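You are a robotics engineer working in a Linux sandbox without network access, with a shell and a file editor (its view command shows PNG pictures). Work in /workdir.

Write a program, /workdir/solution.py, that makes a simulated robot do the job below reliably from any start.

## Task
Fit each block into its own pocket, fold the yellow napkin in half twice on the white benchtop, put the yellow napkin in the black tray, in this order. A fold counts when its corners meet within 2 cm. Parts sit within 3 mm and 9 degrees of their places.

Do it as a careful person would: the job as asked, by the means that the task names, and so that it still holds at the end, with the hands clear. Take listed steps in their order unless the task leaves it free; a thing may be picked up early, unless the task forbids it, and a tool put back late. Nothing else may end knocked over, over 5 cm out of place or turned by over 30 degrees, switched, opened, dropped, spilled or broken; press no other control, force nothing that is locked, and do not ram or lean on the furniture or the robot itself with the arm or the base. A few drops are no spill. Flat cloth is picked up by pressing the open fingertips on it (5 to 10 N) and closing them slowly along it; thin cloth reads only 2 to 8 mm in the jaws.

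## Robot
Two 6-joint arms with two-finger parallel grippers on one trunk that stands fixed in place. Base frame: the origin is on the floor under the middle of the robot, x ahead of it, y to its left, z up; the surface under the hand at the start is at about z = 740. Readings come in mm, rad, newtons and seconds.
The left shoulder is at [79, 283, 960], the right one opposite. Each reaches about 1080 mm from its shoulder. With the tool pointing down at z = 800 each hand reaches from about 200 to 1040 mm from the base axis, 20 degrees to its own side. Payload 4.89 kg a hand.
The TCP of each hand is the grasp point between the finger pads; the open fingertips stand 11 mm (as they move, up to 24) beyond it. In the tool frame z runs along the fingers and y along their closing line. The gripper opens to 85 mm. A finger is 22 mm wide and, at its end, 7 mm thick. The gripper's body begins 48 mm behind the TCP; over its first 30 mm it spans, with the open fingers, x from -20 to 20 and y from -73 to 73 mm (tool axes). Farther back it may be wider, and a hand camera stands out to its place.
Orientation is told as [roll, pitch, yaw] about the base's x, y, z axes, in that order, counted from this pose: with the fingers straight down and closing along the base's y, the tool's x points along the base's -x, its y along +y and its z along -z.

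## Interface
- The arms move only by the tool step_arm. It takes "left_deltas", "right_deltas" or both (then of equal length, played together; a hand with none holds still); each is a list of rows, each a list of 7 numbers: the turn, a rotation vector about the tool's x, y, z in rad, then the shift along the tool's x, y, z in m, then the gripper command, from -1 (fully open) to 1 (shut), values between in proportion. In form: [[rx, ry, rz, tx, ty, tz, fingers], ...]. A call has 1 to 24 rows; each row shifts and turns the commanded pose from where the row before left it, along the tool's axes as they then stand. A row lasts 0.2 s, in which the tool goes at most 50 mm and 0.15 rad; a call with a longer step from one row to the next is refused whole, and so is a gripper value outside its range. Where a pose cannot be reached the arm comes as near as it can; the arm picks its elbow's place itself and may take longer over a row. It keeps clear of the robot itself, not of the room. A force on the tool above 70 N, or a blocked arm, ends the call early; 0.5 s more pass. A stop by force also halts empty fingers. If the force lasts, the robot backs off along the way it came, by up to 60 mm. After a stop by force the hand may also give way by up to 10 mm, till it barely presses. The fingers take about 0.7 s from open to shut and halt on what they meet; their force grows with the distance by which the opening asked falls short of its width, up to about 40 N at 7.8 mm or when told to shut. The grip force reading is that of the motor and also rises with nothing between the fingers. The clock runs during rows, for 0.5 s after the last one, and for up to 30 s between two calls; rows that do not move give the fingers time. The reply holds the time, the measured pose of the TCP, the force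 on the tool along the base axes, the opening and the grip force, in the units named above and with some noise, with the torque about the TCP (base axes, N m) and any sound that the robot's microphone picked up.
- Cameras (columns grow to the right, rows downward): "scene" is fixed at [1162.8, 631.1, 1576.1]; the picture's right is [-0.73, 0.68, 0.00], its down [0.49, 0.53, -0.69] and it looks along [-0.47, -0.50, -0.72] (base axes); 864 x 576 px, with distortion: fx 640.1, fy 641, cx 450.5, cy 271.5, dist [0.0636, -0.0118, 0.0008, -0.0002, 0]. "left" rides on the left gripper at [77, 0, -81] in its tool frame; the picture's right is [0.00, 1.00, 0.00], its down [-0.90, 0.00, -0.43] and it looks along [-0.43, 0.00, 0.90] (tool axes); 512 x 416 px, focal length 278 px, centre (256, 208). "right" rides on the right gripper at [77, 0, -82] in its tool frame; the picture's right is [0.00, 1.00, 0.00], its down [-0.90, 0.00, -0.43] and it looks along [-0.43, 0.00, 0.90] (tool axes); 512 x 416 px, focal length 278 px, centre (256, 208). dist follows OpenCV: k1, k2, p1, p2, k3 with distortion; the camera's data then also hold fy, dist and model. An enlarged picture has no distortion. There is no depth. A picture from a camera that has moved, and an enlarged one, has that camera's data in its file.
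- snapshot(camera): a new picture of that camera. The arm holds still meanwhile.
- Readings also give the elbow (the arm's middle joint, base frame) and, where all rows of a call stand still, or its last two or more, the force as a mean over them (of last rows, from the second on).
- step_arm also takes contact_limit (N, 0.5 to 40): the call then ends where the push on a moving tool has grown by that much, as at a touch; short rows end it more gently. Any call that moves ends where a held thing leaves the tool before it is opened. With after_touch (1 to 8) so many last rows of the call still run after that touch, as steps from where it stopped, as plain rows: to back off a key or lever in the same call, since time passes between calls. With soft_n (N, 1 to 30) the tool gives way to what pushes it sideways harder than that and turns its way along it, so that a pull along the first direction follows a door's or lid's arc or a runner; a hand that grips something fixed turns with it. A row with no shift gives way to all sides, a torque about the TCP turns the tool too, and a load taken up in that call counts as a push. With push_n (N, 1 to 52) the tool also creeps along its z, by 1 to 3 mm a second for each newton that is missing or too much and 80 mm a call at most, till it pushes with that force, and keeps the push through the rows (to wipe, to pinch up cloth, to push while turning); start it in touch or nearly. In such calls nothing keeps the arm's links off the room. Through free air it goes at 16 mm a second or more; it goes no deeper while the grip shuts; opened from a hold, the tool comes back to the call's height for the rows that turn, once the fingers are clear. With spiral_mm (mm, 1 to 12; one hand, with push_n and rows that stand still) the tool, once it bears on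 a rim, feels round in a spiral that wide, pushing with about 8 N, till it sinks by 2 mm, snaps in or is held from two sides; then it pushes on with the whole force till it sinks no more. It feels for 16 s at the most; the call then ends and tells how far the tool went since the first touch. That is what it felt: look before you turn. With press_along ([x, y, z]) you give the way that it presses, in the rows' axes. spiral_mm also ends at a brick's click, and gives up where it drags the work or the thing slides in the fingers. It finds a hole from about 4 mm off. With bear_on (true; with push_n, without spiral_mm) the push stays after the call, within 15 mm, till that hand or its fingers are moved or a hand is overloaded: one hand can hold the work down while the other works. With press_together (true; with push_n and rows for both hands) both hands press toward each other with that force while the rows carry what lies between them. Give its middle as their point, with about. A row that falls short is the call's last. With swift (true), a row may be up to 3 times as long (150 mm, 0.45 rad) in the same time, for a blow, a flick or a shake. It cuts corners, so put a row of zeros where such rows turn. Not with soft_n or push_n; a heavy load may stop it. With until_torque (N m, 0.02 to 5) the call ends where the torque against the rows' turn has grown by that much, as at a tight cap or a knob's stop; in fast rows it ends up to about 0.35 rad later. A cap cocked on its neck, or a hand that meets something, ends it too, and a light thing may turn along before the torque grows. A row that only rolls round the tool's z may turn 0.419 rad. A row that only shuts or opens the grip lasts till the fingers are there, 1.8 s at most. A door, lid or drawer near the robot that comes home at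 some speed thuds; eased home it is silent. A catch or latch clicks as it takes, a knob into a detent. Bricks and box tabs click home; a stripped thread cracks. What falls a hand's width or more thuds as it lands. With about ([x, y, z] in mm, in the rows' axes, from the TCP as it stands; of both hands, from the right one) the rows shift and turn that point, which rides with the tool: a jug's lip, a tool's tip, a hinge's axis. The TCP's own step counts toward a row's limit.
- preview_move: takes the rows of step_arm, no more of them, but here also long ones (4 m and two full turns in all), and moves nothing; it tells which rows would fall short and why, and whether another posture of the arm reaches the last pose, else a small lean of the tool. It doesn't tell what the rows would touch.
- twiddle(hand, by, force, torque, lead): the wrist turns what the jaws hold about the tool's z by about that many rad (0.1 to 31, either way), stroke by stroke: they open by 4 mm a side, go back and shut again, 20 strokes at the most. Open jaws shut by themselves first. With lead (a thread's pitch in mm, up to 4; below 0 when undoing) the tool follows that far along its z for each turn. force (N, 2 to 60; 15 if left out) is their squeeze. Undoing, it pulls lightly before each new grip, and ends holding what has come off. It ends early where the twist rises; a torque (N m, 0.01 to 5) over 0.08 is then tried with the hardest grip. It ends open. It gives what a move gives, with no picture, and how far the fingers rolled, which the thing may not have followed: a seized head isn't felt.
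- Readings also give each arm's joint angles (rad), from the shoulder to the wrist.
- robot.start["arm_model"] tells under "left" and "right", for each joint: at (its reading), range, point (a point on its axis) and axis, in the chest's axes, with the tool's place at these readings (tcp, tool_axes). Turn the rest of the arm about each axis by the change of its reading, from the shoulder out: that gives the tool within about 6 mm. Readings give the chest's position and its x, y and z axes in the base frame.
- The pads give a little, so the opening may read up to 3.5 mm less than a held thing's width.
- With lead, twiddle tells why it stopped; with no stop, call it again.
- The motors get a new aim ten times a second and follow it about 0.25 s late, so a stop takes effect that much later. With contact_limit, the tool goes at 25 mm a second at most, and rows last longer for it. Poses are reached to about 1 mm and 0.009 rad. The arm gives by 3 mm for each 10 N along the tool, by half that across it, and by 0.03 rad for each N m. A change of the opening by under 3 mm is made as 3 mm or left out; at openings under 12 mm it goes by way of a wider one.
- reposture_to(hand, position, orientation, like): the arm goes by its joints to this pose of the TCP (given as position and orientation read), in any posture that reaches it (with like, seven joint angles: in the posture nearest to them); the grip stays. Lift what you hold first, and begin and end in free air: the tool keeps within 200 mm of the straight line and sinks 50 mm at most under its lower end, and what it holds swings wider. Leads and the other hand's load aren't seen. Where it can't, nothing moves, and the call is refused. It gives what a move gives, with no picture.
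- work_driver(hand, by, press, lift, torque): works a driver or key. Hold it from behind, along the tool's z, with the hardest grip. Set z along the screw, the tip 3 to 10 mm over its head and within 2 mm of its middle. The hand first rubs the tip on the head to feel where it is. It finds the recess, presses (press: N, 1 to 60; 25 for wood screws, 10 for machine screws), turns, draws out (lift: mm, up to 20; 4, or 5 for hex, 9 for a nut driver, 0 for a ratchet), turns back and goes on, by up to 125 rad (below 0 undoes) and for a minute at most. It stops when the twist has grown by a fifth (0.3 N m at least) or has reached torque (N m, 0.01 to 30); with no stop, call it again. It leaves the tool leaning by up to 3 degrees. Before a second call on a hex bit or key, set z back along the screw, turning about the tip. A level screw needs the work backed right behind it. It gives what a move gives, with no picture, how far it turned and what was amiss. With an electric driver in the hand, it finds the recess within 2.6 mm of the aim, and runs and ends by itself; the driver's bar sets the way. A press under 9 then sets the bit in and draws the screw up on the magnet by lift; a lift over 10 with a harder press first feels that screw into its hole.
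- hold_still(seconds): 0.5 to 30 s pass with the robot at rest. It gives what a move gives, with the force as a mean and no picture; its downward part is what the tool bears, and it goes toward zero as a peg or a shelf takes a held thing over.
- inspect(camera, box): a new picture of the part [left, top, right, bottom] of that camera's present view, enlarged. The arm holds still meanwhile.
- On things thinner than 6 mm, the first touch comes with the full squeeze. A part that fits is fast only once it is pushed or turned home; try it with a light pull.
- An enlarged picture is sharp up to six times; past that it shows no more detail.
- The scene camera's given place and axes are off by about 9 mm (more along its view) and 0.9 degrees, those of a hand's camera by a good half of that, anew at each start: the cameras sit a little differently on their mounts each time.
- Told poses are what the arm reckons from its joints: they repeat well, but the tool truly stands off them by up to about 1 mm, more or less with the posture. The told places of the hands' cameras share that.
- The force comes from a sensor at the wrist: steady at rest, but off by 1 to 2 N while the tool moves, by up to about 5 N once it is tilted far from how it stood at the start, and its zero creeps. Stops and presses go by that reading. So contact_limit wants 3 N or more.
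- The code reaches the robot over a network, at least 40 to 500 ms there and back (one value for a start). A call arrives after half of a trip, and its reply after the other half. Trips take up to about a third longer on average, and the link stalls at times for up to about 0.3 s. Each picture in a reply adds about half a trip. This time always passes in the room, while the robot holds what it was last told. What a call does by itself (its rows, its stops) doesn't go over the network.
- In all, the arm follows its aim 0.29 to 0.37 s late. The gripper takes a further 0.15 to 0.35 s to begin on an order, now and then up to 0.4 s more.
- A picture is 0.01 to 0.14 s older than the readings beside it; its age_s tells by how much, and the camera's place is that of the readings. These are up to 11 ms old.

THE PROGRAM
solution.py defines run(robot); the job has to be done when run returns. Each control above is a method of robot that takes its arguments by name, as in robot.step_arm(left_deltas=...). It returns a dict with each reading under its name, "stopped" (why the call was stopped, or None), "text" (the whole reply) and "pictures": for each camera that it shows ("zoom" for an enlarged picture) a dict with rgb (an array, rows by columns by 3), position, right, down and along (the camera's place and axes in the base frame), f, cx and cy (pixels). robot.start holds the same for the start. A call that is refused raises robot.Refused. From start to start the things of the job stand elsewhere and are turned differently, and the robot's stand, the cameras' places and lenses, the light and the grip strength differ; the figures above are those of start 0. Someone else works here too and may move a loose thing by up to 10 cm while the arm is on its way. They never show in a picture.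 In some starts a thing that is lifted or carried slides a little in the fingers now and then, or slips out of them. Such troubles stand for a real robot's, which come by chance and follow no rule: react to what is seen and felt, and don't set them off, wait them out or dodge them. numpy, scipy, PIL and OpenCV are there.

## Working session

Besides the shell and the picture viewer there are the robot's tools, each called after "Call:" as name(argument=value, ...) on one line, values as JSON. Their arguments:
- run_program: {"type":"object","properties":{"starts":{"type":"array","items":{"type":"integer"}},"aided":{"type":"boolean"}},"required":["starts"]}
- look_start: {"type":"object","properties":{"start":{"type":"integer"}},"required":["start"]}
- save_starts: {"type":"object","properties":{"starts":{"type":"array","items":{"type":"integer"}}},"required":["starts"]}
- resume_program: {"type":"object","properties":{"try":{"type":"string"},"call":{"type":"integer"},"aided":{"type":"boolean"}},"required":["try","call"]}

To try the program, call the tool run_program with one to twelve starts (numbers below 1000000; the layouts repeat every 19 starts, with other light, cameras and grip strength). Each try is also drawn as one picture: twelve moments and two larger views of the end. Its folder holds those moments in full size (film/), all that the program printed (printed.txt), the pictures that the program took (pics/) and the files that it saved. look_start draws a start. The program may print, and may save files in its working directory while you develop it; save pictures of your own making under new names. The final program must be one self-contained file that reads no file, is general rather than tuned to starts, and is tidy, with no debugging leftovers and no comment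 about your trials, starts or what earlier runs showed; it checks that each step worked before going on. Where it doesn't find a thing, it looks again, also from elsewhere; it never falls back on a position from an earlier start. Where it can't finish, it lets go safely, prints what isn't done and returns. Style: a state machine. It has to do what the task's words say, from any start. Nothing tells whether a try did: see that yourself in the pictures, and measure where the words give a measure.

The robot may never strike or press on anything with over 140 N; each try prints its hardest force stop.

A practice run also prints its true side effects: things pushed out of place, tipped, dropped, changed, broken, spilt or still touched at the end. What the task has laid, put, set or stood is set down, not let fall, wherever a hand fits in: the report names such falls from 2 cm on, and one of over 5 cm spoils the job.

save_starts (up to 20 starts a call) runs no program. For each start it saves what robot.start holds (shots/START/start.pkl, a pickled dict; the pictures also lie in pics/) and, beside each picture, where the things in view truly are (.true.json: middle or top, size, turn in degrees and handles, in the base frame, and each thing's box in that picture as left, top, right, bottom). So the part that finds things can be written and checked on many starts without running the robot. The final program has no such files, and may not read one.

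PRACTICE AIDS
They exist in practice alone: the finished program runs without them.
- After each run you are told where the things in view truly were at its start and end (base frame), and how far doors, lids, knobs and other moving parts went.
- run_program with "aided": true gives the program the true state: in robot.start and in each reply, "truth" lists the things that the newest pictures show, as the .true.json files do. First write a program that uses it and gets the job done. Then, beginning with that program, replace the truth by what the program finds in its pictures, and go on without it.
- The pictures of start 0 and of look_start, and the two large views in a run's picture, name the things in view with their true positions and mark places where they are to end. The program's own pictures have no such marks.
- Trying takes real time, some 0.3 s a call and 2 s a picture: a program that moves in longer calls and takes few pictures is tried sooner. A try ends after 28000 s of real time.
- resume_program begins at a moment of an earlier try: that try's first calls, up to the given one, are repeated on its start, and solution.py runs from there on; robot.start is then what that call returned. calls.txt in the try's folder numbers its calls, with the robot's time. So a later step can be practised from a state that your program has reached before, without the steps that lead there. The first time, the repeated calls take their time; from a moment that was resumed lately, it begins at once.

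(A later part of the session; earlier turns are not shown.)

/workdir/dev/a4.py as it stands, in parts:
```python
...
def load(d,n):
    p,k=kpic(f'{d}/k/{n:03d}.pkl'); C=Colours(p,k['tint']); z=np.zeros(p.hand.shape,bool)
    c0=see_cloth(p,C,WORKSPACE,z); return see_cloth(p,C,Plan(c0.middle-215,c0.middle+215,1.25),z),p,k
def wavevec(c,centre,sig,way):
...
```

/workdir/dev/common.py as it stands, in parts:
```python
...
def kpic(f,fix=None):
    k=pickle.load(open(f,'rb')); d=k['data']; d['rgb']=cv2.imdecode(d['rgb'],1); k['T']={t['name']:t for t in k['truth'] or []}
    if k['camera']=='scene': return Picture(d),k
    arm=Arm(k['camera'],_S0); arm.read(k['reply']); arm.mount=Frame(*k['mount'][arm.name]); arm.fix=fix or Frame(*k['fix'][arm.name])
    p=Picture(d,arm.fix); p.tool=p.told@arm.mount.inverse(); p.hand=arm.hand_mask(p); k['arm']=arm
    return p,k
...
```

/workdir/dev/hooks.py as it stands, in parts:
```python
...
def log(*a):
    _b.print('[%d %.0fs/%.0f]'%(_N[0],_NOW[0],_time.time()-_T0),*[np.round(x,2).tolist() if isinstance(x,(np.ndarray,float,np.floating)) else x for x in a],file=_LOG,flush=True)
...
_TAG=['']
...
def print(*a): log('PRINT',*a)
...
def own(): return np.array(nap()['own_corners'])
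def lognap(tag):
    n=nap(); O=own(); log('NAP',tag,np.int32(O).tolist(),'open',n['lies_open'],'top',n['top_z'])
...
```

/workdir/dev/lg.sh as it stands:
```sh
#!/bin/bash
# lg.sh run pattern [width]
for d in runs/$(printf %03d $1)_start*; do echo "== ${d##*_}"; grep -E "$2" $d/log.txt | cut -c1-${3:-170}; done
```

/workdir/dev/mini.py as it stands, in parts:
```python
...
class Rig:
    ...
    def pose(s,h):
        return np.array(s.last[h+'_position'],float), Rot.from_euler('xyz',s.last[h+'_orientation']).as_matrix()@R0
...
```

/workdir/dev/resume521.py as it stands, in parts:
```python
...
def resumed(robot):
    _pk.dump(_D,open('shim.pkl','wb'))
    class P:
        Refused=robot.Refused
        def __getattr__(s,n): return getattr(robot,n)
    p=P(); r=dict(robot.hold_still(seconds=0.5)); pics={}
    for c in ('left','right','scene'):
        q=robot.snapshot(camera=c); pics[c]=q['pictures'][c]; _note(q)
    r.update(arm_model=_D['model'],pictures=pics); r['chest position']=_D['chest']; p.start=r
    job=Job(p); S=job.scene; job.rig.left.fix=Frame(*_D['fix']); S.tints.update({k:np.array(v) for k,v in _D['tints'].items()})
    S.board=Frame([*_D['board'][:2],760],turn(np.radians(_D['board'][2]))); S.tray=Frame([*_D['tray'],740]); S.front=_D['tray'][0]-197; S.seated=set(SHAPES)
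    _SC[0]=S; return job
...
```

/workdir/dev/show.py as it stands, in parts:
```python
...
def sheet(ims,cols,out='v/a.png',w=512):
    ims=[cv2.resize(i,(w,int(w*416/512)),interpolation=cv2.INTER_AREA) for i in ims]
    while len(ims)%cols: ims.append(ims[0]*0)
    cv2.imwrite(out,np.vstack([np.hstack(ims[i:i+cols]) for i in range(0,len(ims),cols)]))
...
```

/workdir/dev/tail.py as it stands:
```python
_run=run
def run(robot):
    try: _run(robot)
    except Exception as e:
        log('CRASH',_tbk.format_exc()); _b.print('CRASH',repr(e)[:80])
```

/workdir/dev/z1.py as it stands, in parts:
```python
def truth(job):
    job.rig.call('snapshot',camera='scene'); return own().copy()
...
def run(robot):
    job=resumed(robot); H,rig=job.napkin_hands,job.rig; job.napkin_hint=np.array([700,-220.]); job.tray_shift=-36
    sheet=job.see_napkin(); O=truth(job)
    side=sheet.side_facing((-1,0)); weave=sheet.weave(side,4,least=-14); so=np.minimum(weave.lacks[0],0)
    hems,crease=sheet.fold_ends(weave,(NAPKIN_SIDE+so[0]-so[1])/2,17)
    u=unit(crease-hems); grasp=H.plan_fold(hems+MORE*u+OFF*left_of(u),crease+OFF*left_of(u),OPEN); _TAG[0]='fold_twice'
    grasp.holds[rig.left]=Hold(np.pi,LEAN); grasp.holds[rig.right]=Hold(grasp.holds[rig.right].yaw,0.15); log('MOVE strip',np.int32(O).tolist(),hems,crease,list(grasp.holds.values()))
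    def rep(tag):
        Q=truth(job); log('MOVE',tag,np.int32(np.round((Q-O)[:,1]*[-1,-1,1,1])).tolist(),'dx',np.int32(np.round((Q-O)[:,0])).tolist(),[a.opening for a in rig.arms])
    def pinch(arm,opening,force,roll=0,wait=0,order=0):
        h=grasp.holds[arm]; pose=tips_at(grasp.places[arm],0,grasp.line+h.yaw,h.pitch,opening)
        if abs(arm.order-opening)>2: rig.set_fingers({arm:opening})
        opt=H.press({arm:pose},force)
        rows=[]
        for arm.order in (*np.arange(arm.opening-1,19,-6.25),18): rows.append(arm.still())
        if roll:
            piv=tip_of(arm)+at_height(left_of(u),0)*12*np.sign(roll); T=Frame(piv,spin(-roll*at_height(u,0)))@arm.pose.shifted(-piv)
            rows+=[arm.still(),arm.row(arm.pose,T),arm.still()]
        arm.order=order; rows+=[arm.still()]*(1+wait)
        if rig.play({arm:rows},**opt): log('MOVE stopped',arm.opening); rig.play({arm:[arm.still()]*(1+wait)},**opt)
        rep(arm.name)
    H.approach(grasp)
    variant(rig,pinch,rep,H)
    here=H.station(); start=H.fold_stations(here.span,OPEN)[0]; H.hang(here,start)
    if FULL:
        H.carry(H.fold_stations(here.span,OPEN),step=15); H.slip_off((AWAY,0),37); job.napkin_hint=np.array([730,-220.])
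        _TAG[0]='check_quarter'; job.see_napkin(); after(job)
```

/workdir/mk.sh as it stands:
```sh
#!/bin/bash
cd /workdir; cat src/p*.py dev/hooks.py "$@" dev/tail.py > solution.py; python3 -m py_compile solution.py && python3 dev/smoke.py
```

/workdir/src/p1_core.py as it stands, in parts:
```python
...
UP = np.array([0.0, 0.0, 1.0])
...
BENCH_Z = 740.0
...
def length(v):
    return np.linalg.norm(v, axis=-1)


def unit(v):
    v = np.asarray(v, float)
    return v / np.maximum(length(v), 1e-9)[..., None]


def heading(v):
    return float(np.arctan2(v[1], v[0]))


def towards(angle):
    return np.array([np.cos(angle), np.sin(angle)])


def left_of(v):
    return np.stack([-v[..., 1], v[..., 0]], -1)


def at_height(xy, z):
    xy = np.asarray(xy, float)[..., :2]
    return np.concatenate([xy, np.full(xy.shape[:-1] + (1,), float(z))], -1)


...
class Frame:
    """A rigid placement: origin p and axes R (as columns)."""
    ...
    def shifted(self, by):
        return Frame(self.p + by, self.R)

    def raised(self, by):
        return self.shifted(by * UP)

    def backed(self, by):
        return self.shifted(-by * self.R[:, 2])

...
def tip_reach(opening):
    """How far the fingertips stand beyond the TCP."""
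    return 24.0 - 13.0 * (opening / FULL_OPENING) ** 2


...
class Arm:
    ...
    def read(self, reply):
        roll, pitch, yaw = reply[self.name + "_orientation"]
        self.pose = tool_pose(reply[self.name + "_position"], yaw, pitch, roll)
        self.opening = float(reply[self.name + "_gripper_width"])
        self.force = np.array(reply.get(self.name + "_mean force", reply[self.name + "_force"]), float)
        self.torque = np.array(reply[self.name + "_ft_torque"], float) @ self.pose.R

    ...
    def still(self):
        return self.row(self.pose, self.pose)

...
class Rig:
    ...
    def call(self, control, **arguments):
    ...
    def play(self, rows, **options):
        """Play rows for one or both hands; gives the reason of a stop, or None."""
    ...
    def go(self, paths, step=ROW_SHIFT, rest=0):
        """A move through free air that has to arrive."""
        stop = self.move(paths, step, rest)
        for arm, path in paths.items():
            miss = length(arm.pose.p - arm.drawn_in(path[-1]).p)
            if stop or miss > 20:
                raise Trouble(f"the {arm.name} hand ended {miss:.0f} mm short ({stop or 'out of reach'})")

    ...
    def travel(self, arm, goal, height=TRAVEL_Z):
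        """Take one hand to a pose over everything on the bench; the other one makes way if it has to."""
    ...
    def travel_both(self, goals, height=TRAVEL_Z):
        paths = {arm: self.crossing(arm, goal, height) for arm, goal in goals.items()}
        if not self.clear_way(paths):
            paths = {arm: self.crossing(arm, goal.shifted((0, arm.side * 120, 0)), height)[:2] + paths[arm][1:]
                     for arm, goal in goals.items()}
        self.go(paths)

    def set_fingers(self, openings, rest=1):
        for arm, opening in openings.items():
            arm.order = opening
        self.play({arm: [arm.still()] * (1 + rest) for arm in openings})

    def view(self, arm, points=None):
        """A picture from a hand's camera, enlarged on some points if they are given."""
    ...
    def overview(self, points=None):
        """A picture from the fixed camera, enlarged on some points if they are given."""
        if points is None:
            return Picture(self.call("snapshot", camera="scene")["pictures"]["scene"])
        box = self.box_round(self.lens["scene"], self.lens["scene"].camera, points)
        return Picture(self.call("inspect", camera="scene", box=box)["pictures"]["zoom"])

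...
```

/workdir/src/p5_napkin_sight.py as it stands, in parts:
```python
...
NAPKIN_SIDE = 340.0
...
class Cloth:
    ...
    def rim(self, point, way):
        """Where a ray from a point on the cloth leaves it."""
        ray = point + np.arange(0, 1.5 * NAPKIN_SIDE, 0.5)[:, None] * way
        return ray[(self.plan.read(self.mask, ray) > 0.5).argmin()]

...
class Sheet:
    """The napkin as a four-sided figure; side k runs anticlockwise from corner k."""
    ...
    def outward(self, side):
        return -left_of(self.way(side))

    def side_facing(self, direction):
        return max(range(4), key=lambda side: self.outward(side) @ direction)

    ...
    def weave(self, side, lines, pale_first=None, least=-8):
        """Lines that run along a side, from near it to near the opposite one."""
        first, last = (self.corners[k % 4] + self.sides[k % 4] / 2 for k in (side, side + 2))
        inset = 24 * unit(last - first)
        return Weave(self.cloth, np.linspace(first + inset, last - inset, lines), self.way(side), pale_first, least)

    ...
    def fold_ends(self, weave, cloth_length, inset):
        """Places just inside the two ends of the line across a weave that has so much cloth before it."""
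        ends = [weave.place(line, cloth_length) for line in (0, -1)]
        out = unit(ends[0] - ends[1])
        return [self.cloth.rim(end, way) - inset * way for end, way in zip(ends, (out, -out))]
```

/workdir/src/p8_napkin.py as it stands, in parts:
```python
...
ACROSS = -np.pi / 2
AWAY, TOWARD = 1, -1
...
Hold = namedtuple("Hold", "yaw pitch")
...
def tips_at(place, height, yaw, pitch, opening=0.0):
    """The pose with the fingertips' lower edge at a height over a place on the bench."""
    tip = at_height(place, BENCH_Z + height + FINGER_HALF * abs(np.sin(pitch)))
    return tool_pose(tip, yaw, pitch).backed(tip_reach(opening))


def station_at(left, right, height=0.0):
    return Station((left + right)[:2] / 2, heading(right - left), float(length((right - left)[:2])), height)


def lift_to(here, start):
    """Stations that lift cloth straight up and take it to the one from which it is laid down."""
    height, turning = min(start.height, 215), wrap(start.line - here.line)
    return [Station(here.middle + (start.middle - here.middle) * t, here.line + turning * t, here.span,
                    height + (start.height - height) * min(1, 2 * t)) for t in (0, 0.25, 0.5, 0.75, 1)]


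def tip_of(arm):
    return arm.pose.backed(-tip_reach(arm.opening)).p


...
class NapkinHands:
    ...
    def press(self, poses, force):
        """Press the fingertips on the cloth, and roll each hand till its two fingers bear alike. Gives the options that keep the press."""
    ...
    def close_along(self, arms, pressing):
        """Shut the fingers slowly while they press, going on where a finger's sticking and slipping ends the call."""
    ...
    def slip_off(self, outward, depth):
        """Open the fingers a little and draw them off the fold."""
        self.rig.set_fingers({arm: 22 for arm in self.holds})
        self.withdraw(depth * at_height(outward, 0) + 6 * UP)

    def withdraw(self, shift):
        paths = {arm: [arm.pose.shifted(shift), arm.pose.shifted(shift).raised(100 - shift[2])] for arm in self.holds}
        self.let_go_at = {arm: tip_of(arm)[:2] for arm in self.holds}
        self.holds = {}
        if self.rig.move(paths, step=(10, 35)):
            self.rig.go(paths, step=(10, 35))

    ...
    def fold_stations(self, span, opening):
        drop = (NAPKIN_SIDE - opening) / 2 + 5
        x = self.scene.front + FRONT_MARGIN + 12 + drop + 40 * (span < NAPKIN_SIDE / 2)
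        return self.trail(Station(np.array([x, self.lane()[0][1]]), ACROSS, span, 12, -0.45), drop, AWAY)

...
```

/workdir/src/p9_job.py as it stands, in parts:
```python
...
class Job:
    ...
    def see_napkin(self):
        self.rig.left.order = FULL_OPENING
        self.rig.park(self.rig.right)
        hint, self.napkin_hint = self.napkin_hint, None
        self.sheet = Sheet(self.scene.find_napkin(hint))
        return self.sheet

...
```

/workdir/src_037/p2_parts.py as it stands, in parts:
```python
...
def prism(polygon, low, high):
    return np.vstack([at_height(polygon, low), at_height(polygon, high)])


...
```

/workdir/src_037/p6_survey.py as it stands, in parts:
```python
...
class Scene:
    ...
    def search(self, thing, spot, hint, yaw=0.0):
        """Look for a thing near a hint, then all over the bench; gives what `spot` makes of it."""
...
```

```bash
cd /workdir
sed -i 's/grasp.holds\[rig.left\]=Hold(np.pi,LEAN); grasp.holds\[rig.right\]=Hold(grasp.holds\[rig.right\].yaw,0.15)/grasp.holds[rig.left]=Hold(0.0,-LEAN)/' dev/z1.py
cat > dev/z3.py <<'E'
def squeeze(job,k,overlap=4,force=6,dist=45):
    H,rig=job.napkin_hands,job.rig; s=job.sheet; c=s.cloth
    a,b=s.outward(s.side_facing((-1,0))),s.outward(s.side_facing((0,1))); F=s.corners[(s.corners@(a+b)).argmax()]
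    p=c.rim(F-dist*b-35*a,a)-overlap*a; q=c.rim(F-dist*a-35*b,b)-overlap*b
    t=unit(q-p); u=left_of(t)*np.sign(left_of(t)@(a+b)); opening=float(length(q-p)); place=(p+q)/2+11*u
    arm=rig.left; yaw=heading(t)-np.pi/2; pose=tips_at(place,0,yaw,0,opening)
    arm.order=opening; rig.travel(arm,pose.raised(35)); H.holds={arm:Hold(yaw,0)}
    opt=H.press({arm:pose},force); rows=[]
    for arm.order in np.linspace(opening,opening-2*k,int(k/2)+1)[1:]: rows+=[arm.still()]
    rig.play({arm:rows+[arm.still()]*4},**opt); log('MOVE squeeze',k,overlap,force,opening,arm.opening,'z',tip_of(arm)[2]); truth(job); lognap('c-held')
    H.withdraw(25*UP); _TAG[0]='check_quarter'; job.see_napkin()
E
cat > dev/z2.py <<'E'
FULL=1; MORE=5; OPEN=62; OFF=0; LEAN=0.4
def variant(rig,pinch,rep,H):
    pinch(rig.right,62,12,wait=3); pinch(rig.left,62,12,wait=4)
def after(job):
    squeeze(job,7); squeeze(job,7); squeeze(job,7,overlap=-4,force=4)
E
./mk.sh dev/resume521.py dev/z1.py dev/z3.py dev/z2.py
```

```text
smoke ok
```

Call:
resume_program(try="049_start15", call=386, aided=true)

```text
start 15: the program ran to its end; ended at 874 s after 68 calls; force stops 0; side effects: none; picture: runs/062_start15/film.png
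truly, at the start (base frame, mm): block board middle [955.0, 77.0, 750.0], turned 40.0 degrees; square block middle [925.0, 253.0, 761.0], turned 166.0 degrees; round block middle [708.0, 32.0, 761.0], turned -103.0 degrees; hexagonal block middle [652.0, -49.0, 761.0], turned -45.0 degrees; triangular block middle [817.0, 362.0, 761.0], turned 133.0 degrees; oblong block middle [677.0, 112.0, 761.0], turned -30.0 degrees; half-round block middle [810.0, 13.0, 761.0], turned -86.0 degrees; pentagonal block middle [741.0, 303.0, 761.0], turned 18.0 degrees; oval block middle [792.0, 108.0, 761.0], turned -159.0 degrees; trapezoid block middle [647.0, 395.0, 761.0], turned -75.0 degrees; yellow napkin middle [818.0, -199.0, 760.0], its own corners [[808.0, -108.0, 741.0], [742.0, -179.0, 741.0], [819.0, -292.0, 741.0], [905.0, -139.0, 741.0]], 27% lying open; white benchtop top [925.0, -150.0, 740.0], turned -90.0 degrees; kit tray top [770.0, -485.0, 744.0], turned -90.0 degrees; black tray middle [770.0, -485.0, 755.0], turned -90.0 degrees
truly, at the end (base frame, mm): block board middle [955.0, 77.0, 750.0], turned 40.0 degrees; square block middle [877.0, 84.0, 768.0], turned 129.0 degrees; round block middle [919.0, 119.0, 768.0], turned -95.0 degrees; hexagonal block middle [962.0, 155.0, 768.0], turned -21.0 degrees; triangular block middle [910.0, 37.0, 768.0], turned 160.0 degrees; oblong block middle [955.0, 77.0, 768.0], turned 39.0 degrees; half-round block middle [997.0, 114.0, 768.0], turned 40.0 degrees; pentagonal block middle [948.0, 0.0, 768.0], turned -33.0 degrees; oval block middle [990.0, 34.0, 768.0], turned -141.0 degrees; trapezoid block middle [1034.0, 69.0, 768.0], turned 40.0 degrees; yellow napkin middle [737.0, -210.0, 743.0], its own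 corners [[652.0, -140.0, 742.0], [667.0, -130.0, 741.0], [660.0, -136.0, 746.0], [656.0, -132.0, 743.0]], 26% lying open; white benchtop top [925.0, -150.0, 740.0], turned -90.0 degrees; kit tray top [771.0, -520.0, 744.0], turned -90.0 degrees
```

```bash
cd /workdir; dev/lg.sh 62 'MOVE [rls][^t]|NAP [hc]|GAPS|CRASH|PRINT' 250; tail -1 runs/062_start15/log.txt | cut -c1-330; python3 dev/sh.py 4 400 62_15 s_check_quarter
```

```text
== start15
[13 783s/57] MOVE right [11, 10, 8, 6] dx [27, 29, 28, 29] [62.2, 4.1]
[19 795s/114] MOVE left [34, 40, 30, 29] dx [4, 5, 4, 7] [3.0, 3.7]
[22 802s/146] NAP h_fold_twice [[538, -153, 782], [544, -137, 799], [519, -139, 800], [518, -135, 793]] open 0.06 top 962.0
[30 821s/215] NAP check_quarter [[651, -144, 741], [669, -130, 741], [664, -134, 751], [661, -128, 749]] open 0.26 top 755.0
[30 821s/215] GAPS check_quarter [22, 19, 20, 11, 11, 7] MAX 23
[35 832s/240] MOVE squeeze 7 4 6 56.98 41.4 z 742.58
[36 832s/241] NAP c-held [[653, -144, 751], [665, -139, 741], [668, -136, 756], [659, -134, 748]] open 0.26 top 757.0
[41 838s/254] NAP check_quarter [[651, -143, 741], [666, -133, 741], [661, -136, 747], [657, -132, 743]] open 0.26 top 754.0
[41 838s/254] GAPS check_quarter [18, 13, 12, 8, 9, 6] MAX 18
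[46 849s/276] MOVE squeeze 7 4 6 57.48 42.2 z 742.8
[47 849s/278] NAP c-held [[653, -143, 752], [666, -138, 745], [667, -131, 758], [663, -131, 757]] open 0.25 top 762.0
[52 856s/287] NAP check_quarter [[651, -141, 744], [668, -130, 741], [661, -136, 744], [658, -129, 744]] open 0.26 top 756.0
[52 856s/287] GAPS check_quarter [20, 11, 13, 9, 10, 7] MAX 20
[57 867s/301] MOVE squeeze 7 -4 4 68.04 54.0 z 741.05
[58 867s/303] NAP c-held [[652, -141, 742], [667, -130, 741], [659, -140, 745], [656, -133, 743]] open 0.26 top 757.0
[63 873s/310] NAP check_quarter [[652, -140, 742], [667, -130, 741], [660, -136, 746], [656, -132, 743]] open 0.26 top 754.0
[63 873s/310] GAPS check_quarter [18, 9, 9, 10, 11, 6] MAX 18
[64 873s/311]   pic scene s_check_quarter
```

View /workdir/v/a.png

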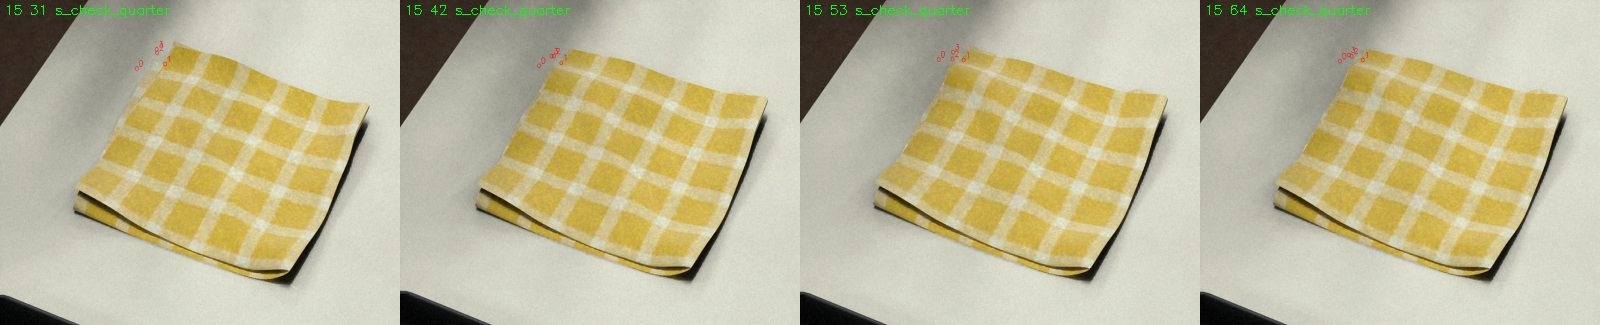

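```bash
cd /workdir
dev/lg.sh 49 'NAP|SLACK|TUG|LEDGES|LACKS|TAUT|PINCH ' 220 | cut -d']' -f2- | head -50; python3 - <<'E'
import re,ast,numpy as np
for l in open('/workdir/runs/049_start15/log.txt'):
    if 'NAP look' in l:
        O=np.array(ast.literal_eval(re.search(r'\[\[.*\]\]',l)[0]))[:,:2]; n=np.linalg.norm
        print([int(n(O[k]-O[k-1])) for k in range(4)], round((n(O[0]-O[2])-n(O[1]-O[3]))/1.414,1))
E
```

```text
== start15
 NAP look_at_napkin [[915, -20, 744], [596, -30, 759], [598, -357, 756], [917, -350, 741]] open 0.97 top 759.0
 LACKS [[1, 0, 1, 3, 3], [13, 5, 4, 6, 15], [1, 0, 1, 1, 1], [3, 3, 2, 3, 5]] [False, False, False, True]
 NAP look_at_napkin [[915, -20, 744], [596, -30, 759], [598, -357, 756], [917, -350, 741]] open 0.97 top 759.0
 LACKS [[1, 0, 1, 2, 3], [13, 5, 4, 6, 16], [1, 1, 1, 1, 2], [3, 3, 2, 3, 6]] [False, False, False, True]
 PINCH line -0.00 cost 0.68 ('l', [882.0, -47.0], [3.14, 0.38], 'corner at 43') ('r', [880.0, -328.0], [3.14, -0.0], 'corner at 43')
 TAUT 286.52
 NAP look_at_napkin [[877, -62, 742], [606, -59, 749], [617, -393, 754], [899, -348, 752]] open 0.78 top 775.0
 LACKS [[3, 1, 0, 2, 0], [8, 3, 2, 2, 3], [19, 0, -1, 1, 2], [-4, -2, -2, -3, 6]] [False, True, False, False]
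 SLACK [[1, 47, 19, 64], [3, -3]]
 TUG by 70 r ('l', [619.0, -79.0], [0.0, -0.0]) ('r', [861.0, -79.0], [3.14, -0.0])
 NAP look_at_napkin [[939, -60, 749], [609, -58, 746], [617, -390, 755], [918, -350, 741]] open 0.89 top 769.0
 LACKS [[2, 1, 1, 2, 6], [7, 3, 2, 1, 2], [0, -2, -1, 1, -1], [0, 12, -2, 2, 0]] [False, False, False, False]
 SLACK [[2, 42, 3, -2], [43, -43]]
 TUG by 48 r ('l', [630.0, -372.0], [-0.8, -0.38]) ('r', [894.0, -360.0], [6.28, 0.0])
 NAP look_at_napkin [[939, -59, 748], [609, -58, 746], [623, -386, 746], [950, -366, 741]] open 0.9 top 770.0
 LACKS [[4, 3, 2, 2, -2], [2, 2, 3, 2, 2], [5, 3, 4, 5, 4], [2, 16, 3, -6, 3]] [False, True, False, False]
 SLACK [[5, 4, 335, 0], [4, -4]]
 TUG by 341 r ('l', [920.0, -78.0], [0.8, -0.38]) ('r', [920.0, -228.0], [3.14, -0.0])
 NAP look_at_napkin [[939, -60, 746], [609, -58, 746], [622, -387, 746], [930, -393, 742]] open 0.97 top 751.0
 LACKS [[2, 3, 2, 2, 2], [-2, 2, 2, 3, 4], [3, 4, 2, 3, 5], [4, 3, 2, 2, 1]] [True, True, True, True]
 SLACK [[17, -2, 0, 4], [-3, 3]]
 TUG by 24 r ('l', [629.0, -366.0], [-0.8, -0.38]) ('r', [918.0, -366.0], [6.28, 0.0])
 NAP look_at_napkin [[943, -60, 744], [617, -62, 746], [627, -388, 751], [952, -391, 741]] open 0.97 top 751.0
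 LACKS [[2, 2, 2, 1, 1], [0, 2, 2, 2, 2], [1, 2, 3, 5, 5], [6, 3, 3, 2, 3]] [True, True, True, True]
 SLACK [[6, 0, -2, 4], [-1, 1]]
 PINCH line 0.01 cost 0.60 ('l', [783.0, -77.0], [0.0, -0.0], 'corner at 161') ('r', [785.0, -372.0], [3.14, -0.0], 'corner at 159')
 NAP h_fold_once [[532, -54, 788], [520, -54, 784], [522, -385, 792], [523, -387, 787]] open 0.09 top 950.0
 TAUT 307.56
 NAP check_half [[622, -47, 741], [615, -48, 748], [618, -378, 751], [611, -380, 751]] open 0.51 top 751.0
 LEDGES False [[-1, -2, -2, -2, -2], [172, 172, 173, 172, 170]] along [[-1, -3, -2, -1], [4, 2, 0, -1]]
 PINCH line 1.57 cost 1.60 ('l', [628.0, -216.0], [0.0, -0.4], 'corner at 162') ('r', [761.0, -217.0], [6.28, 0.3], 'corner at 215')
 NAP h_fold_twice [[543, -151, 783], [563, -137, 807], [522, -152, 795], [520, -140, 788]] open 0.08 top 954.0
 NAP check_quarter [[648, -150, 741], [675, -134, 741], [656, -147, 750], [650, -141, 751]] open 0.25 top 766.0
 NAP check_quarter [[648, -150, 741], [675, -134, 741], [656, -147, 750], [650, -141, 751]] open 0.25 top 766.0
 NAP check_tray [[675, -420, 745], [704, -392, 745], [677, -426, 753], [677, -416, 754]] open 0.26 top 770.0
[330, 319, 327, 319] 6.7
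[330, 319, 327, 319] 6.7
[286, 271, 334, 285] 6.6
[290, 330, 332, 303] 25.4
[307, 330, 328, 327] -3.4
[333, 330, 329, 308] -6.0
[331, 326, 326, 325] -10.0
```

```bash
cd /workdir; cat dev/pv.py; cat dev/a4.py | head -30; grep -n "pic " runs/049_start15/log.txt | tail -12 | cut -c1-80
```

```text
# pv.py cols w run_start[,..] [tags]: plan views of the napkin with hems, true corners and the pinch places chosen next
exec(open('dev/common.py').read())
import re,ast
cols,w=int(sys.argv[1]),int(sys.argv[2]); ims=[]
for r in sys.argv[3].split(','):
    a,b=r.split('_'); d=f'runs/{int(a):03d}_start{b}'; L=open(d+'/log.txt').read().split('\n')
    nums=[int(l[1:].split()[0]) for l in L if ' CLOTH ' in l]
    for n in nums:
        if len(sys.argv)>4 and str(n) not in sys.argv[4].split(','): continue
        p,k=kpic(f'{d}/k/{n:03d}.pkl'); C=Colours(p,k['tint'])
        c0=see_cloth(p,C,WORKSPACE,np.zeros(p.hand.shape,bool))
        if c0 is None: continue
        plan=Plan(c0.middle-215,c0.middle+215,1.25); c=see_cloth(p,C,plan,np.zeros(p.hand.shape,bool))
        im=np.ascontiguousarray(np.dstack([plan.draw(p,np.float32(p.rgb[...,i]),742) for i in range(3)])); im=np.uint8(np.clip(im*230/max(40,np.percentile(im,99)),0,255))
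        px=lambda q: tuple(int(v) for v in (np.array(q[:2])-plan.low)[::-1]/plan.cell)
        for h in c.hems: cv2.polylines(im,[np.int32([px(q) for q in h.points])],False,(0,160,255),2)
        for q in k['T'].get('yellow napkin',{}).get('own_corners',[]): cv2.circle(im,px(q),3,(255,0,0),-1)
        for l in L:
            if l.startswith(f'[{n} ') and 'PINCH line' in l:
                for m in re.finditer(r"\('([lr])', (\[[^\]]*\])",l): cv2.circle(im,px(ast.literal_eval(m[2])),9,(0,0,255) if m[1]=='l' else (255,0,255),2)
        im=np.ascontiguousarray(im[::-1,::-1]); st=[l.split()[3] for l in L if l.startswith(f'[{n} ') and 'STATE' in l]
        text(im,f'{b} {n} {" ".join(st)}'); ims.append(im)
sheet(ims,cols,w=w)
exec(open('dev/common.py').read())
import re,ast
def load(d,n):
    p,k=kpic(f'{d}/k/{n:03d}.pkl'); C=Colours(p,k['tint']); z=np.zeros(p.hand.shape,bool)
    c0=see_cloth(p,C,WORKSPACE,z); return see_cloth(p,C,Plan(c0.middle-215,c0.middle+215,1.25),z),p,k
def wavevec(c,centre,sig,way):
    P=c.plan.places[::2,::2]; w=np.exp(-(length(P-centre)/sig)**2/2)*(c.depth[::2,::2]>4); y=c.yellow[::2,::2]; y=(y-(y*w).sum()/w.sum())*w
    m=w>0.02; P,y=P[m],y[m]; best=(0,)
    a0=heading(way)
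    for step in (0.02,0.003):
        for a in a0+step*np.arange(-8,9):
            for pitch in (33,34):
                v=abs((y*np.exp(2j*np.pi*(P@towards(a))/pitch)).sum())
                if v>best[0]: best=(v,a)
        a0=best[1]
    return a0
if __name__=='__main__':
  for d in sorted(glob.glob('runs/%03d_*'%int(sys.argv[1]))):
    L=open(d+'/log.txt').read().split('\n')
    for i,l in enumerate(L):
        if 'STATE fold_once' in l:
            def nxt(k): return next((x for x in L[i:] if k in x),'')
            A=lambda s: np.array(ast.literal_eval(re.search(r'\[\[.*\]\]',s)[0]))
            if 'PINCH' not in L[i+1] or not nxt('GAPS check_half'): continue
            if float(re.search(r'area (\S+)',nxt('CLOTH'))[1])>0.55: continue
            n=int(l[1:].split()[0]); c,p,k=load(d,n); O=np.array(k['T']['yellow napkin']['own_corners']); H=A(nxt('NAP check_half'))
            o=np.argsort(-H[:,1]); prs=[sorted(q,key=lambda k:O[k,0]) for q in (o[:2],o[2:])]
            out=[]
            for off in ((0,0),(60,90),(60,-90),(-60,90),(-60,-90)):
                ax,ay=(wavevec(c,c.middle+off,90 if off==(0,0) else 45,w) for w in ((1,0),(0,1)))
187:[126 785s/545]   pic right p_fold_twice
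190:[129 792s/581]   pic scene h_fold_twice
199:[136 811s/636]   pic left check_quarter
200:[137 811s/637]   pic left check_quarter
204:[138 811s/638]   pic scene s_check_quarter
212:[144 827s/650]   pic left check_quarter
213:[145 827s/651]   pic left check_quarter
217:[146 827s/652]   pic scene s_check_quarter
224:[151 844s/679]   pic right p_stow
232:[158 864s/735]   pic left check_tray
233:[159 864s/736]   pic left check_tray
238:[160 864s/737]   pic scene s_check_tray
```

```bash
cd /workdir; sed -n '/def find_napkin/,/^class\|^def /p' src/p6_survey.py; sed -n '/def look/,/def /p' src/p6_survey.py | head -40
```

```text
    def find_napkin(self, hint=None):
        """See the whole napkin from above, and the tray too if it shows."""
        def spot(picture, colours):
            self.tray = self.spot_tray(picture, colours) or self.tray
            return self.spot_napkin(picture, colours)

        if hint is None:
            hint = getattr(self.napkin or self.hint(self.spot_napkin), "middle", None)
        rough = self.search("the napkin", spot, hint, SIDEWAYS)
        for distance, yaw, ahead in ((430, SIDEWAYS, 50), (500, SIDEWAYS, 90), (470, 0.0, 70), (520, -0.8, 70), (None, 0, 0)):
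            if rough.whole:
                box = prism(rough.outline + 30 * unit(rough.outline - rough.middle), BENCH_Z, BENCH_Z + 30)
                reach = np.ptp(rough.outline, axis=0) / 2 + 40
                cloth = self.spot_napkin(*self.look(box), Plan(rough.middle - reach, rough.middle + reach, 1.25))
                if cloth and cloth.whole:
                    self.napkin = cloth
                    return cloth
            if distance:
                target = at_height(rough.middle - ahead * towards(yaw), BENCH_Z)
                rough = spot(*self.look_from(self.arm.facing(target, distance, yaw))) or rough
        raise Trouble("part of the napkin stays hidden")
    def look(self, points=None):
        picture = self.rig.view(self.arm, points)
        return picture, Colours(picture, self.tints[self.arm.name])

    def look_from(self, pose, points=None):
```

```bash
cd /workdir; grep -n " CLOTH " runs/049_start15/log.txt | cut -c1-110; cat > dev/a5.py <<'E'
exec(open('dev/a4.py').read().split("if __name__")[0])
d='runs/049_start15'; L=open(d+'/log.txt').read().split('\n'); ns=[int(l[1:].split()[0]) for l in L if ' CLOTH ' in l]
for n in ns[:7]:
    c,p,k=load(d,n); s=Sheet(c); O=np.array(k['T']['yellow napkin']['own_corners'])
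    o=[length(s.corners-q[:2]).argmin() for q in O]
    ax,ay=(wavevec(c,c.middle,110,w) for w in ((1,0),(0,1)))
    print(n,np.int32(s.corners[o]).tolist(),'true',np.int32(O).tolist(),'weave shear mm %.1f'%(340*(ay-ax-np.pi/2)),'ax %.3f'%ax)
E
python3 dev/a5.py; python3 dev/pv.py 2 600 49_15 $(grep " CLOTH " runs/049_start15/log.txt | sed -n '7p;8p' | cut -d' ' -f1 | tr -d '[' | paste -sd,)
```

```text
9:[5 499s/10] CLOTH area 0.92 sides [330, 324, 327, 324] misfit 6 hems [(325, 2), (320, 2), (320, 2), (200, 0)
23:[14 518s/26] CLOTH area 0.92 sides [331, 325, 326, 323] misfit 6 hems [(325, 2), (322, 2), (317, 2), (190, 
56:[39 581s/148] CLOTH area 0.76 sides [335, 263, 321, 267] misfit 27 hems [(315, 1), (262, 2), (222, 0), (220
77:[53 614s/195] CLOTH area 0.86 sides [332, 254, 334, 340] misfit 40 hems [(332, 2), (312, 1), (282, 1), (165
96:[65 640s/232] CLOTH area 0.87 sides [326, 325, 317, 331] misfit 33 hems [(330, 2), (330, 2), (305, 1), (120
117:[79 677s/291] CLOTH area 0.92 sides [317, 330, 331, 325] misfit 12 hems [(332, 2), (332, 2), (330, 2), (31
136:[91 702s/322] CLOTH area 0.93 sides [322, 333, 331, 326] misfit 7 hems [(332, 2), (327, 2), (325, 2), (295
170:[114 754s/437] CLOTH area 0.48 sides [164, 336, 165, 333] misfit 5 hems [(340, 2), (332, 2), (162, 2), (15
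202:[137 811s/637] CLOTH area 0.24 sides [175, 161, 155, 170] misfit 8 hems [(167, 2), (142, 1), (130, 1), (11
215:[145 827s/651] CLOTH area 0.24 sides [174, 161, 155, 169] misfit 7 hems [(172, 2), (170, 2), (145, 2), (11
235:[159 864s/736] CLOTH area 0.28 sides [196, 168, 181, 184] misfit 23 hems [(167, 1), (117, 1), (110, 0)]
5 [[971, -20], [593, -28], [591, -359], [741, -354]] true [[915, -20, 744], [596, -30, 759], [598, -357, 756], [917, -350, 741]] weave shear mm 14.6 ax -0.003
14 [[925, 14], [592, -88], [592, -359], [1240, -336]] true [[915, -20, 744], [596, -30, 759], [598, -357, 756], [917, -350, 741]] weave shear mm 14.6 ax -0.003
39 [[872, -59], [604, -58], [612, -394], [875, -380]] true [[877, -62, 742], [606, -59, 749], [617, -393, 754], [899, -348, 752]] weave shear mm 6.1 ax 0.011
53 [[950, -55], [608, -59], [613, -393], [864, -380]] true [[939, -60, 749], [609, -58, 746], [617, -390, 755], [918, -350, 741]] weave shear mm 13.6 ax -0.006
65 [[939, -55], [608, -60], [616, -386], [940, -372]] true [[939, -59, 748], [609, -58, 746], [623, -386, 746], [950, -366, 741]] weave shear mm 5.8 ax 0.020
79 [[940, -55], [608, -60], [614, -386], [931, -386]] true [[939, -60, 746], [609, -58, 746], [622, -387, 746], [930, -393, 742]] weave shear mm 4.8 ax -0.003
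91 [[943, -58], [617, -65], [617, -387], [951, -389]] true [[943, -60, 744], [617, -62, 746], [627, -388, 751], [952, -391, 741]] weave shear mm 4.8 ax 0.003
```

View /workdir/v/a.png

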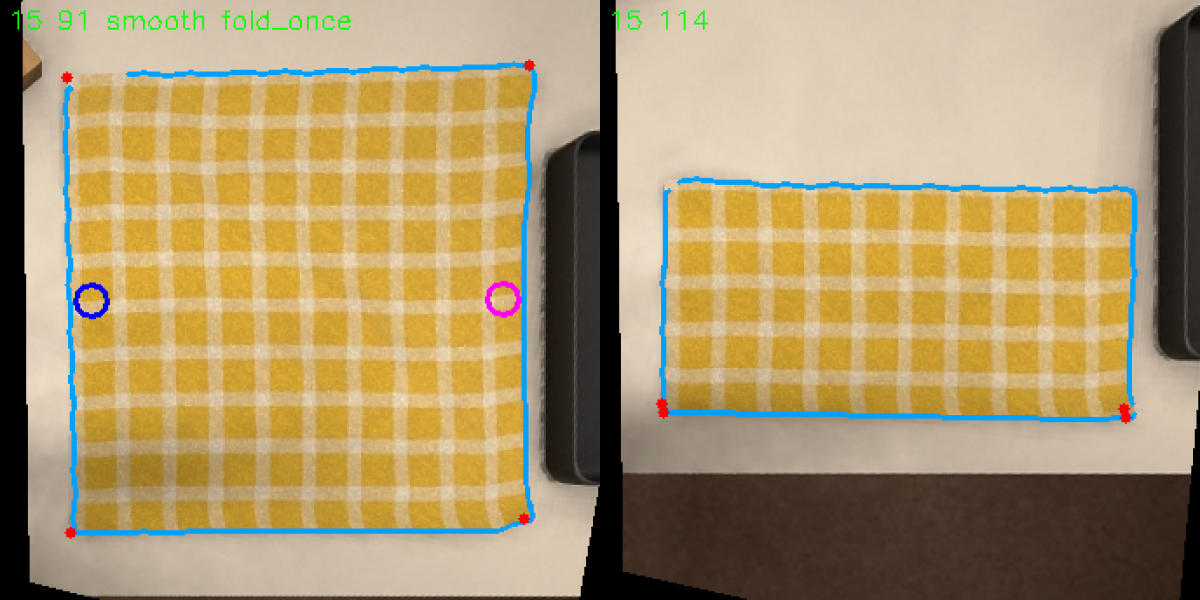

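```bash
cd /workdir
cat > dev/w1.py <<'E'
def truth(job):
    job.rig.call('snapshot',camera='scene'); return own().copy()
def scoop_axes(inward,p,roll=0.0):
    a=at_height(inward,0); z=a*np.sin(p)-UP*np.cos(p); n=(a*np.cos(p)+UP*np.sin(p))*np.cos(roll)+at_height(left_of(inward),0)*np.sin(roll)
    return np.column_stack([np.cross(-n,z),-n,z])
def scene_look(job,tag,P):
    t=_TAG[0]; _TAG[0]=tag; job.rig.overview(P); _TAG[0]=t; lognap(tag)
def run(robot):
    job=resumed(robot); H,rig=job.napkin_hands,job.rig; job.napkin_hint=np.array([700,-220.]); job.tray_shift=-36
    L,R=rig.arms; sheet=job.see_napkin(); O=truth(job)
    side=sheet.side_facing((-1,0)); weave=sheet.weave(side,4,least=-14); so=np.minimum(weave.lacks[0],0)
    hems,crease=sheet.fold_ends(weave,(NAPKIN_SIDE+so[0]-so[1])/2,17); u=unit(crease-hems); edge=hems-17*u; _TAG[0]='fold_twice'
    def rep(tag):
        Q=truth(job); log('MOVE',tag,np.int32(np.round((Q-O)[:,1]*[-1,-1,1,1])).tolist(),'dx',np.int32(np.round((Q-O)[:,0])).tolist(),[a.opening for a in rig.arms])
    line=heading(u); hold=Hold(np.pi,-RLEAN); rp=tips_at(crease,0,line+hold.yaw,hold.pitch,ROPEN)
    A=scoop_axes(u,P)
    def lp(depth,h): return Frame(at_height(edge+depth*u,BENCH_Z+h)-A[:,1]*(LOPEN/2+7),A).backed(tip_reach(LOPEN))
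    L.order,R.order=LOPEN,ROPEN
    rig.travel_both({L:lp(-14,70),R:rp.raised(70)}); rig.go({L:[lp(-14,45)],R:[rp.raised(35)]},step=20,rest=2); H.holds={R:hold}
    H.close_along([R],H.press({R:rp},12)); rig.play({R:[R.still()]*2})
    rig.go({R:[R.pose.raised(RLIFT)],L:[lp(-14,LOW)]},step=8,rest=2); rep('right')
    box=prism(np.array([edge-70,edge+70,crease]),740,800); scene_look(job,'t1',box); _TAG[0]='t1'; rig.view(L)
    rig.go({L:[lp(DEPTH,LOW)]},step=6,rest=1)
    rows=[]
    for L.order in (*np.arange(LOPEN-8,10,-8),0,0,0): rows.append(L.still())
    rig.play({L:rows}); rep('left'); scene_look(job,'t2',box); _TAG[0]='t2'; rig.view(L)
    lt,rt=tip_of(L),tip_of(R); here=station_at(lt,rt,rt[2]-BENCH_Z); up=lt[2]-rt[2]
    def poses(st,roll):
        al=towards(st.line); share=np.sin(roll)
        tip=at_height(st.middle-al*st.span/2+left_of(al)*AHEAD*share,BENCH_Z+st.height+UPW*(1-share)+3*share)
        return {L:Frame(tip,scoop_axes(al,P,roll)).backed(tip_reach(0)),R:H.poses(st,{R:hold})[R]}
    def carry(sts,step):
        ps=[poses(s,-s.tilt/0.45*ROLL) for s in sts]; rig.go({a:[q[a] for q in ps] for a in (L,R)},step)
    sts=H.fold_stations(here.span,ROPEN); lift=lift_to(here,sts[0])
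    carry([here._replace(height=here.height+20),lift[0]],(10,20)); carry(lift[1:],25)
    c=sts[0].middle; scene_look(job,'t3',prism(np.array([c-100,c+100]),760,1000)); log('MOVE jaws',L.opening,R.opening)
    carry(sts,15); c=sts[-1].middle; scene_look(job,'t4',prism(np.array([c-(190,100),c+100]),740,800))
    rig.set_fingers({L:16,R:22}); out=at_height(-towards(ACROSS),0)
    rig.go({L:[L.pose.backed(12).shifted(out*20),L.pose.backed(12).shifted(out*40).raised(80)]},step=(6,20))
    H.slip_off((AWAY,0),ROPEN/2); job.napkin_hint=np.array([730,-220.])
    _TAG[0]='check_quarter'; job.see_napkin(); after(job)
E
cat > dev/w2.py <<'E'
P=0.85; LOPEN=44; ROPEN=70; RLEAN=0.1; RLIFT=12; LOW=3; DEPTH=9; AHEAD=24; UPW=20; ROLL=1.4
def after(job): pass
E
./mk.sh dev/resume521.py dev/w1.py dev/w2.py
```

```text
smoke ok
```

Call:
resume_program(try="049_start15", call=386, aided=true)

```text
start 15: the program ran to its end; ended at 835 s after 43 calls; force stops 0; side effects: none; picture: runs/063_start15/film.png
truly, at the start (base frame, mm): block board middle [955.0, 77.0, 750.0], turned 40.0 degrees; square block middle [925.0, 253.0, 761.0], turned 166.0 degrees; round block middle [708.0, 32.0, 761.0], turned -103.0 degrees; hexagonal block middle [652.0, -49.0, 761.0], turned -45.0 degrees; triangular block middle [817.0, 362.0, 761.0], turned 133.0 degrees; oblong block middle [677.0, 112.0, 761.0], turned -30.0 degrees; half-round block middle [810.0, 13.0, 761.0], turned -86.0 degrees; pentagonal block middle [741.0, 303.0, 761.0], turned 18.0 degrees; oval block middle [792.0, 108.0, 761.0], turned -159.0 degrees; trapezoid block middle [647.0, 395.0, 761.0], turned -75.0 degrees; yellow napkin middle [818.0, -199.0, 760.0], its own corners [[808.0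, -108.0, 741.0], [742.0, -179.0, 741.0], [819.0, -292.0, 741.0], [905.0, -139.0, 741.0]], 27% lying open; white benchtop top [925.0, -150.0, 740.0], turned -90.0 degrees; kit tray top [770.0, -485.0, 744.0], turned -90.0 degrees; black tray middle [770.0, -485.0, 755.0], turned -90.0 degrees
truly, at the end (base frame, mm): block board middle [955.0, 77.0, 750.0], turned 40.0 degrees; square block middle [877.0, 84.0, 768.0], turned 129.0 degrees; round block middle [919.0, 119.0, 768.0], turned -95.0 degrees; hexagonal block middle [962.0, 155.0, 768.0], turned -21.0 degrees; triangular block middle [910.0, 37.0, 768.0], turned 160.0 degrees; oblong block middle [955.0, 77.0, 768.0], turned 39.0 degrees; half-round block middle [997.0, 114.0, 768.0], turned 40.0 degrees; pentagonal block middle [948.0, 0.0, 768.0], turned -33.0 degrees; oval block middle [990.0, 34.0, 768.0], turned -141.0 degrees; trapezoid block middle [1034.0, 69.0, 768.0], turned 40.0 degrees; yellow napkin middle [728.0, -227.0, 747.0], its own corners [[621.0, -250.0, 741.0], [662.0, -131.0, 741.0], [667.0, -137.0, 749.0], [617.0, -247.0, 741.0]], 27% lying open; white benchtop top [925.0, -150.0, 740.0], turned -90.0 degrees; kit tray top [771.0, -520.0, 744.0], turned -90.0 degrees
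```

```bash
cd /workdir; dev/lg.sh 63 'MOVE|NAP [htc]|GAPS|CRASH|PRINT' 250; tail -2 runs/063_start15/log.txt | cut -c1-330; python3 dev/sh.py 4 400 63_15 t1,t2,t3,t4,s_check_quarter
```

```text
== start15
[16 790s/61] MOVE right [12, 10, 7, 6] dx [29, 30, 28, 30] [44.8, 4.4]
[17 790s/62] NAP t1 [[651, -59, 741], [645, -58, 748], [646, -371, 751], [641, -374, 751]] open 0.44 top 779.0
[21 800s/88] MOVE left [14, 13, 8, 6] dx [28, 29, 27, 29] [1.5, 4.4]
[22 800s/89] NAP t2 [[650, -61, 741], [644, -61, 749], [645, -370, 748], [640, -374, 750]] open 0.42 top 779.0
[26 807s/111] NAP t3 [[513, -213, 752], [548, -135, 805], [515, -125, 814], [498, -218, 747]] open 0.1 top 959.0
[26 807s/111] MOVE jaws 1.5 3.0
[29 815s/142] NAP t4 [[621, -250, 741], [662, -131, 741], [671, -136, 749], [617, -247, 741]] open 0.25 top 781.0
[38 835s/167] NAP check_quarter [[621, -250, 741], [662, -131, 741], [667, -137, 749], [617, -247, 741]] open 0.27 top 769.0
[38 835s/167] GAPS check_quarter [125, 122, 5, 11, 124, 121] MAX 126
[38 835s/167] GAPS check_quarter [125, 122, 5, 11, 124, 121] MAX 126
[39 835s/168]   pic scene s_check_quarter
```

View /workdir/v/a.png

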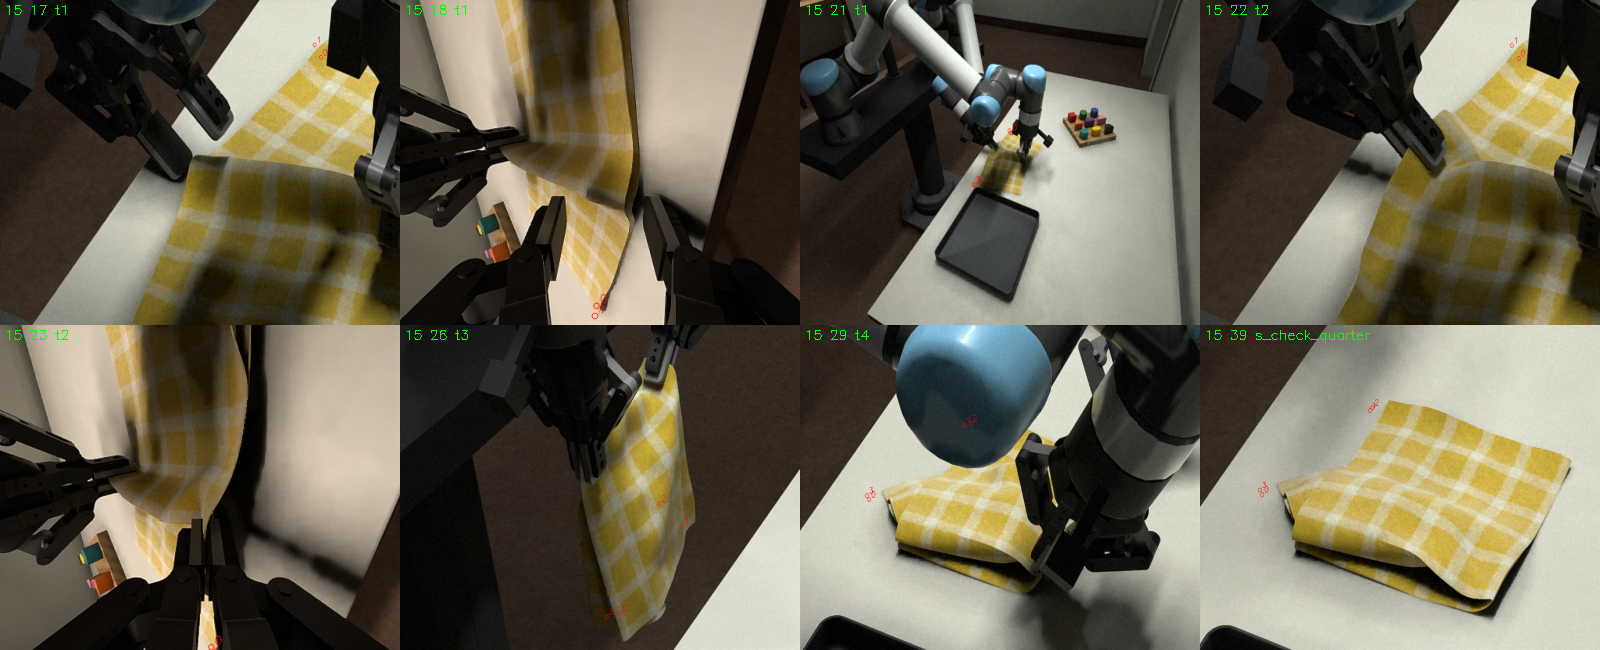

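```bash
cd /workdir; cat > dev/crop.py <<'E'
# crop.py run_start n:l,t,r,b ... -> v/a.png
exec(open('dev/common.py').read())
a,b=sys.argv[1].split('_'); ims=[]
for s in sys.argv[3:]:
    n,*box=s.split(':'); p,k=kpic(f'runs/{int(a):03d}_start{b}/k/{int(n):03d}.pkl'); im=p.rgb
    if box:
        l,t,r,bb=map(float,box[0].split(',')); h,w=im.shape[:2]; im=im[int(t*h):int(bb*h),int(l*w):int(r*w)]
    im=np.uint8(255*(np.clip(im/max(40,np.percentile(im,99)),0,1))**0.7); ims.append(cv2.resize(im,None,fx=3,fy=3,interpolation=cv2.INTER_CUBIC))
sheet(ims,len(ims),w=int(sys.argv[2]))
E
python3 dev/crop.py 63_15 650 18:0.3,0.1,0.8,0.9 17:0.2,0.2,0.8,0.8; grep -n "step_arm" runs/063_start15/log.txt | sed -n '8,14p' | cut -c1-250
```

```text
15:[12 777s/24]   step_arm 3 {'push_n': 12, 'press_along': [0.09983341664682815, -0.0, 0.9950041652780258]} r p[763.1, -217.7, 757.9] a[3.133, -0.091, -0.002] f[-1.5, -0.5, 10.9] t0.02 w71.8
16:[13 786s/50]   step_arm 11 {'push_n': 12, 'press_along': [0.09983341664682815, -0.0, 0.9950041652780258]} r p[763.9, -218.1, 766.4] a[3.129, -0.094, 0.004] f[-0.0, -1.5, 13.1] t-0.09 w4.4
17:[14 788s/53]   step_arm 2  r p[763.9, -218.1, 766.4] a[3.129, -0.094, 0.004] f[0.1, -1.7, 12.2] t-0.10 w4.4
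18:[15 790s/60]   step_arm 8  l p[601.4, -215.1, 778.0] a[1.558, -0.0, -0.852] f[-1.4, 2.4, 0.7] t0.00 w44.8 r p[761.9, -217.5, 773.6] a[3.129, -0.096, 0.002] f[0.2, -0.3, -0.5] t0.05 w4.4
24:[19 792s/68]   step_arm 5  l p[624.1, -215.5, 778.3] a[1.558, -0.0, -0.852] f[-2.2, 3.0, 0.7] t0.10 w44.8
25:[20 800s/87]   step_arm 7  l p[623.9, -215.6, 778.2] a[1.567, -0.0, -0.85] f[-2.1, 3.1, 0.7] t0.09 w1.5
31:[24 804s/99]   step_arm 11  l p[625.1, -215.4, 961.0] a[1.548, -0.0, -0.85] f[-1.8, 2.7, -0.2] t0.16 w1.5 r p[762.7, -217.3, 949.6] a[3.13, -0.103, -0.002] f[0.2, -0.2, -0.4] t0.02 w4.4
```

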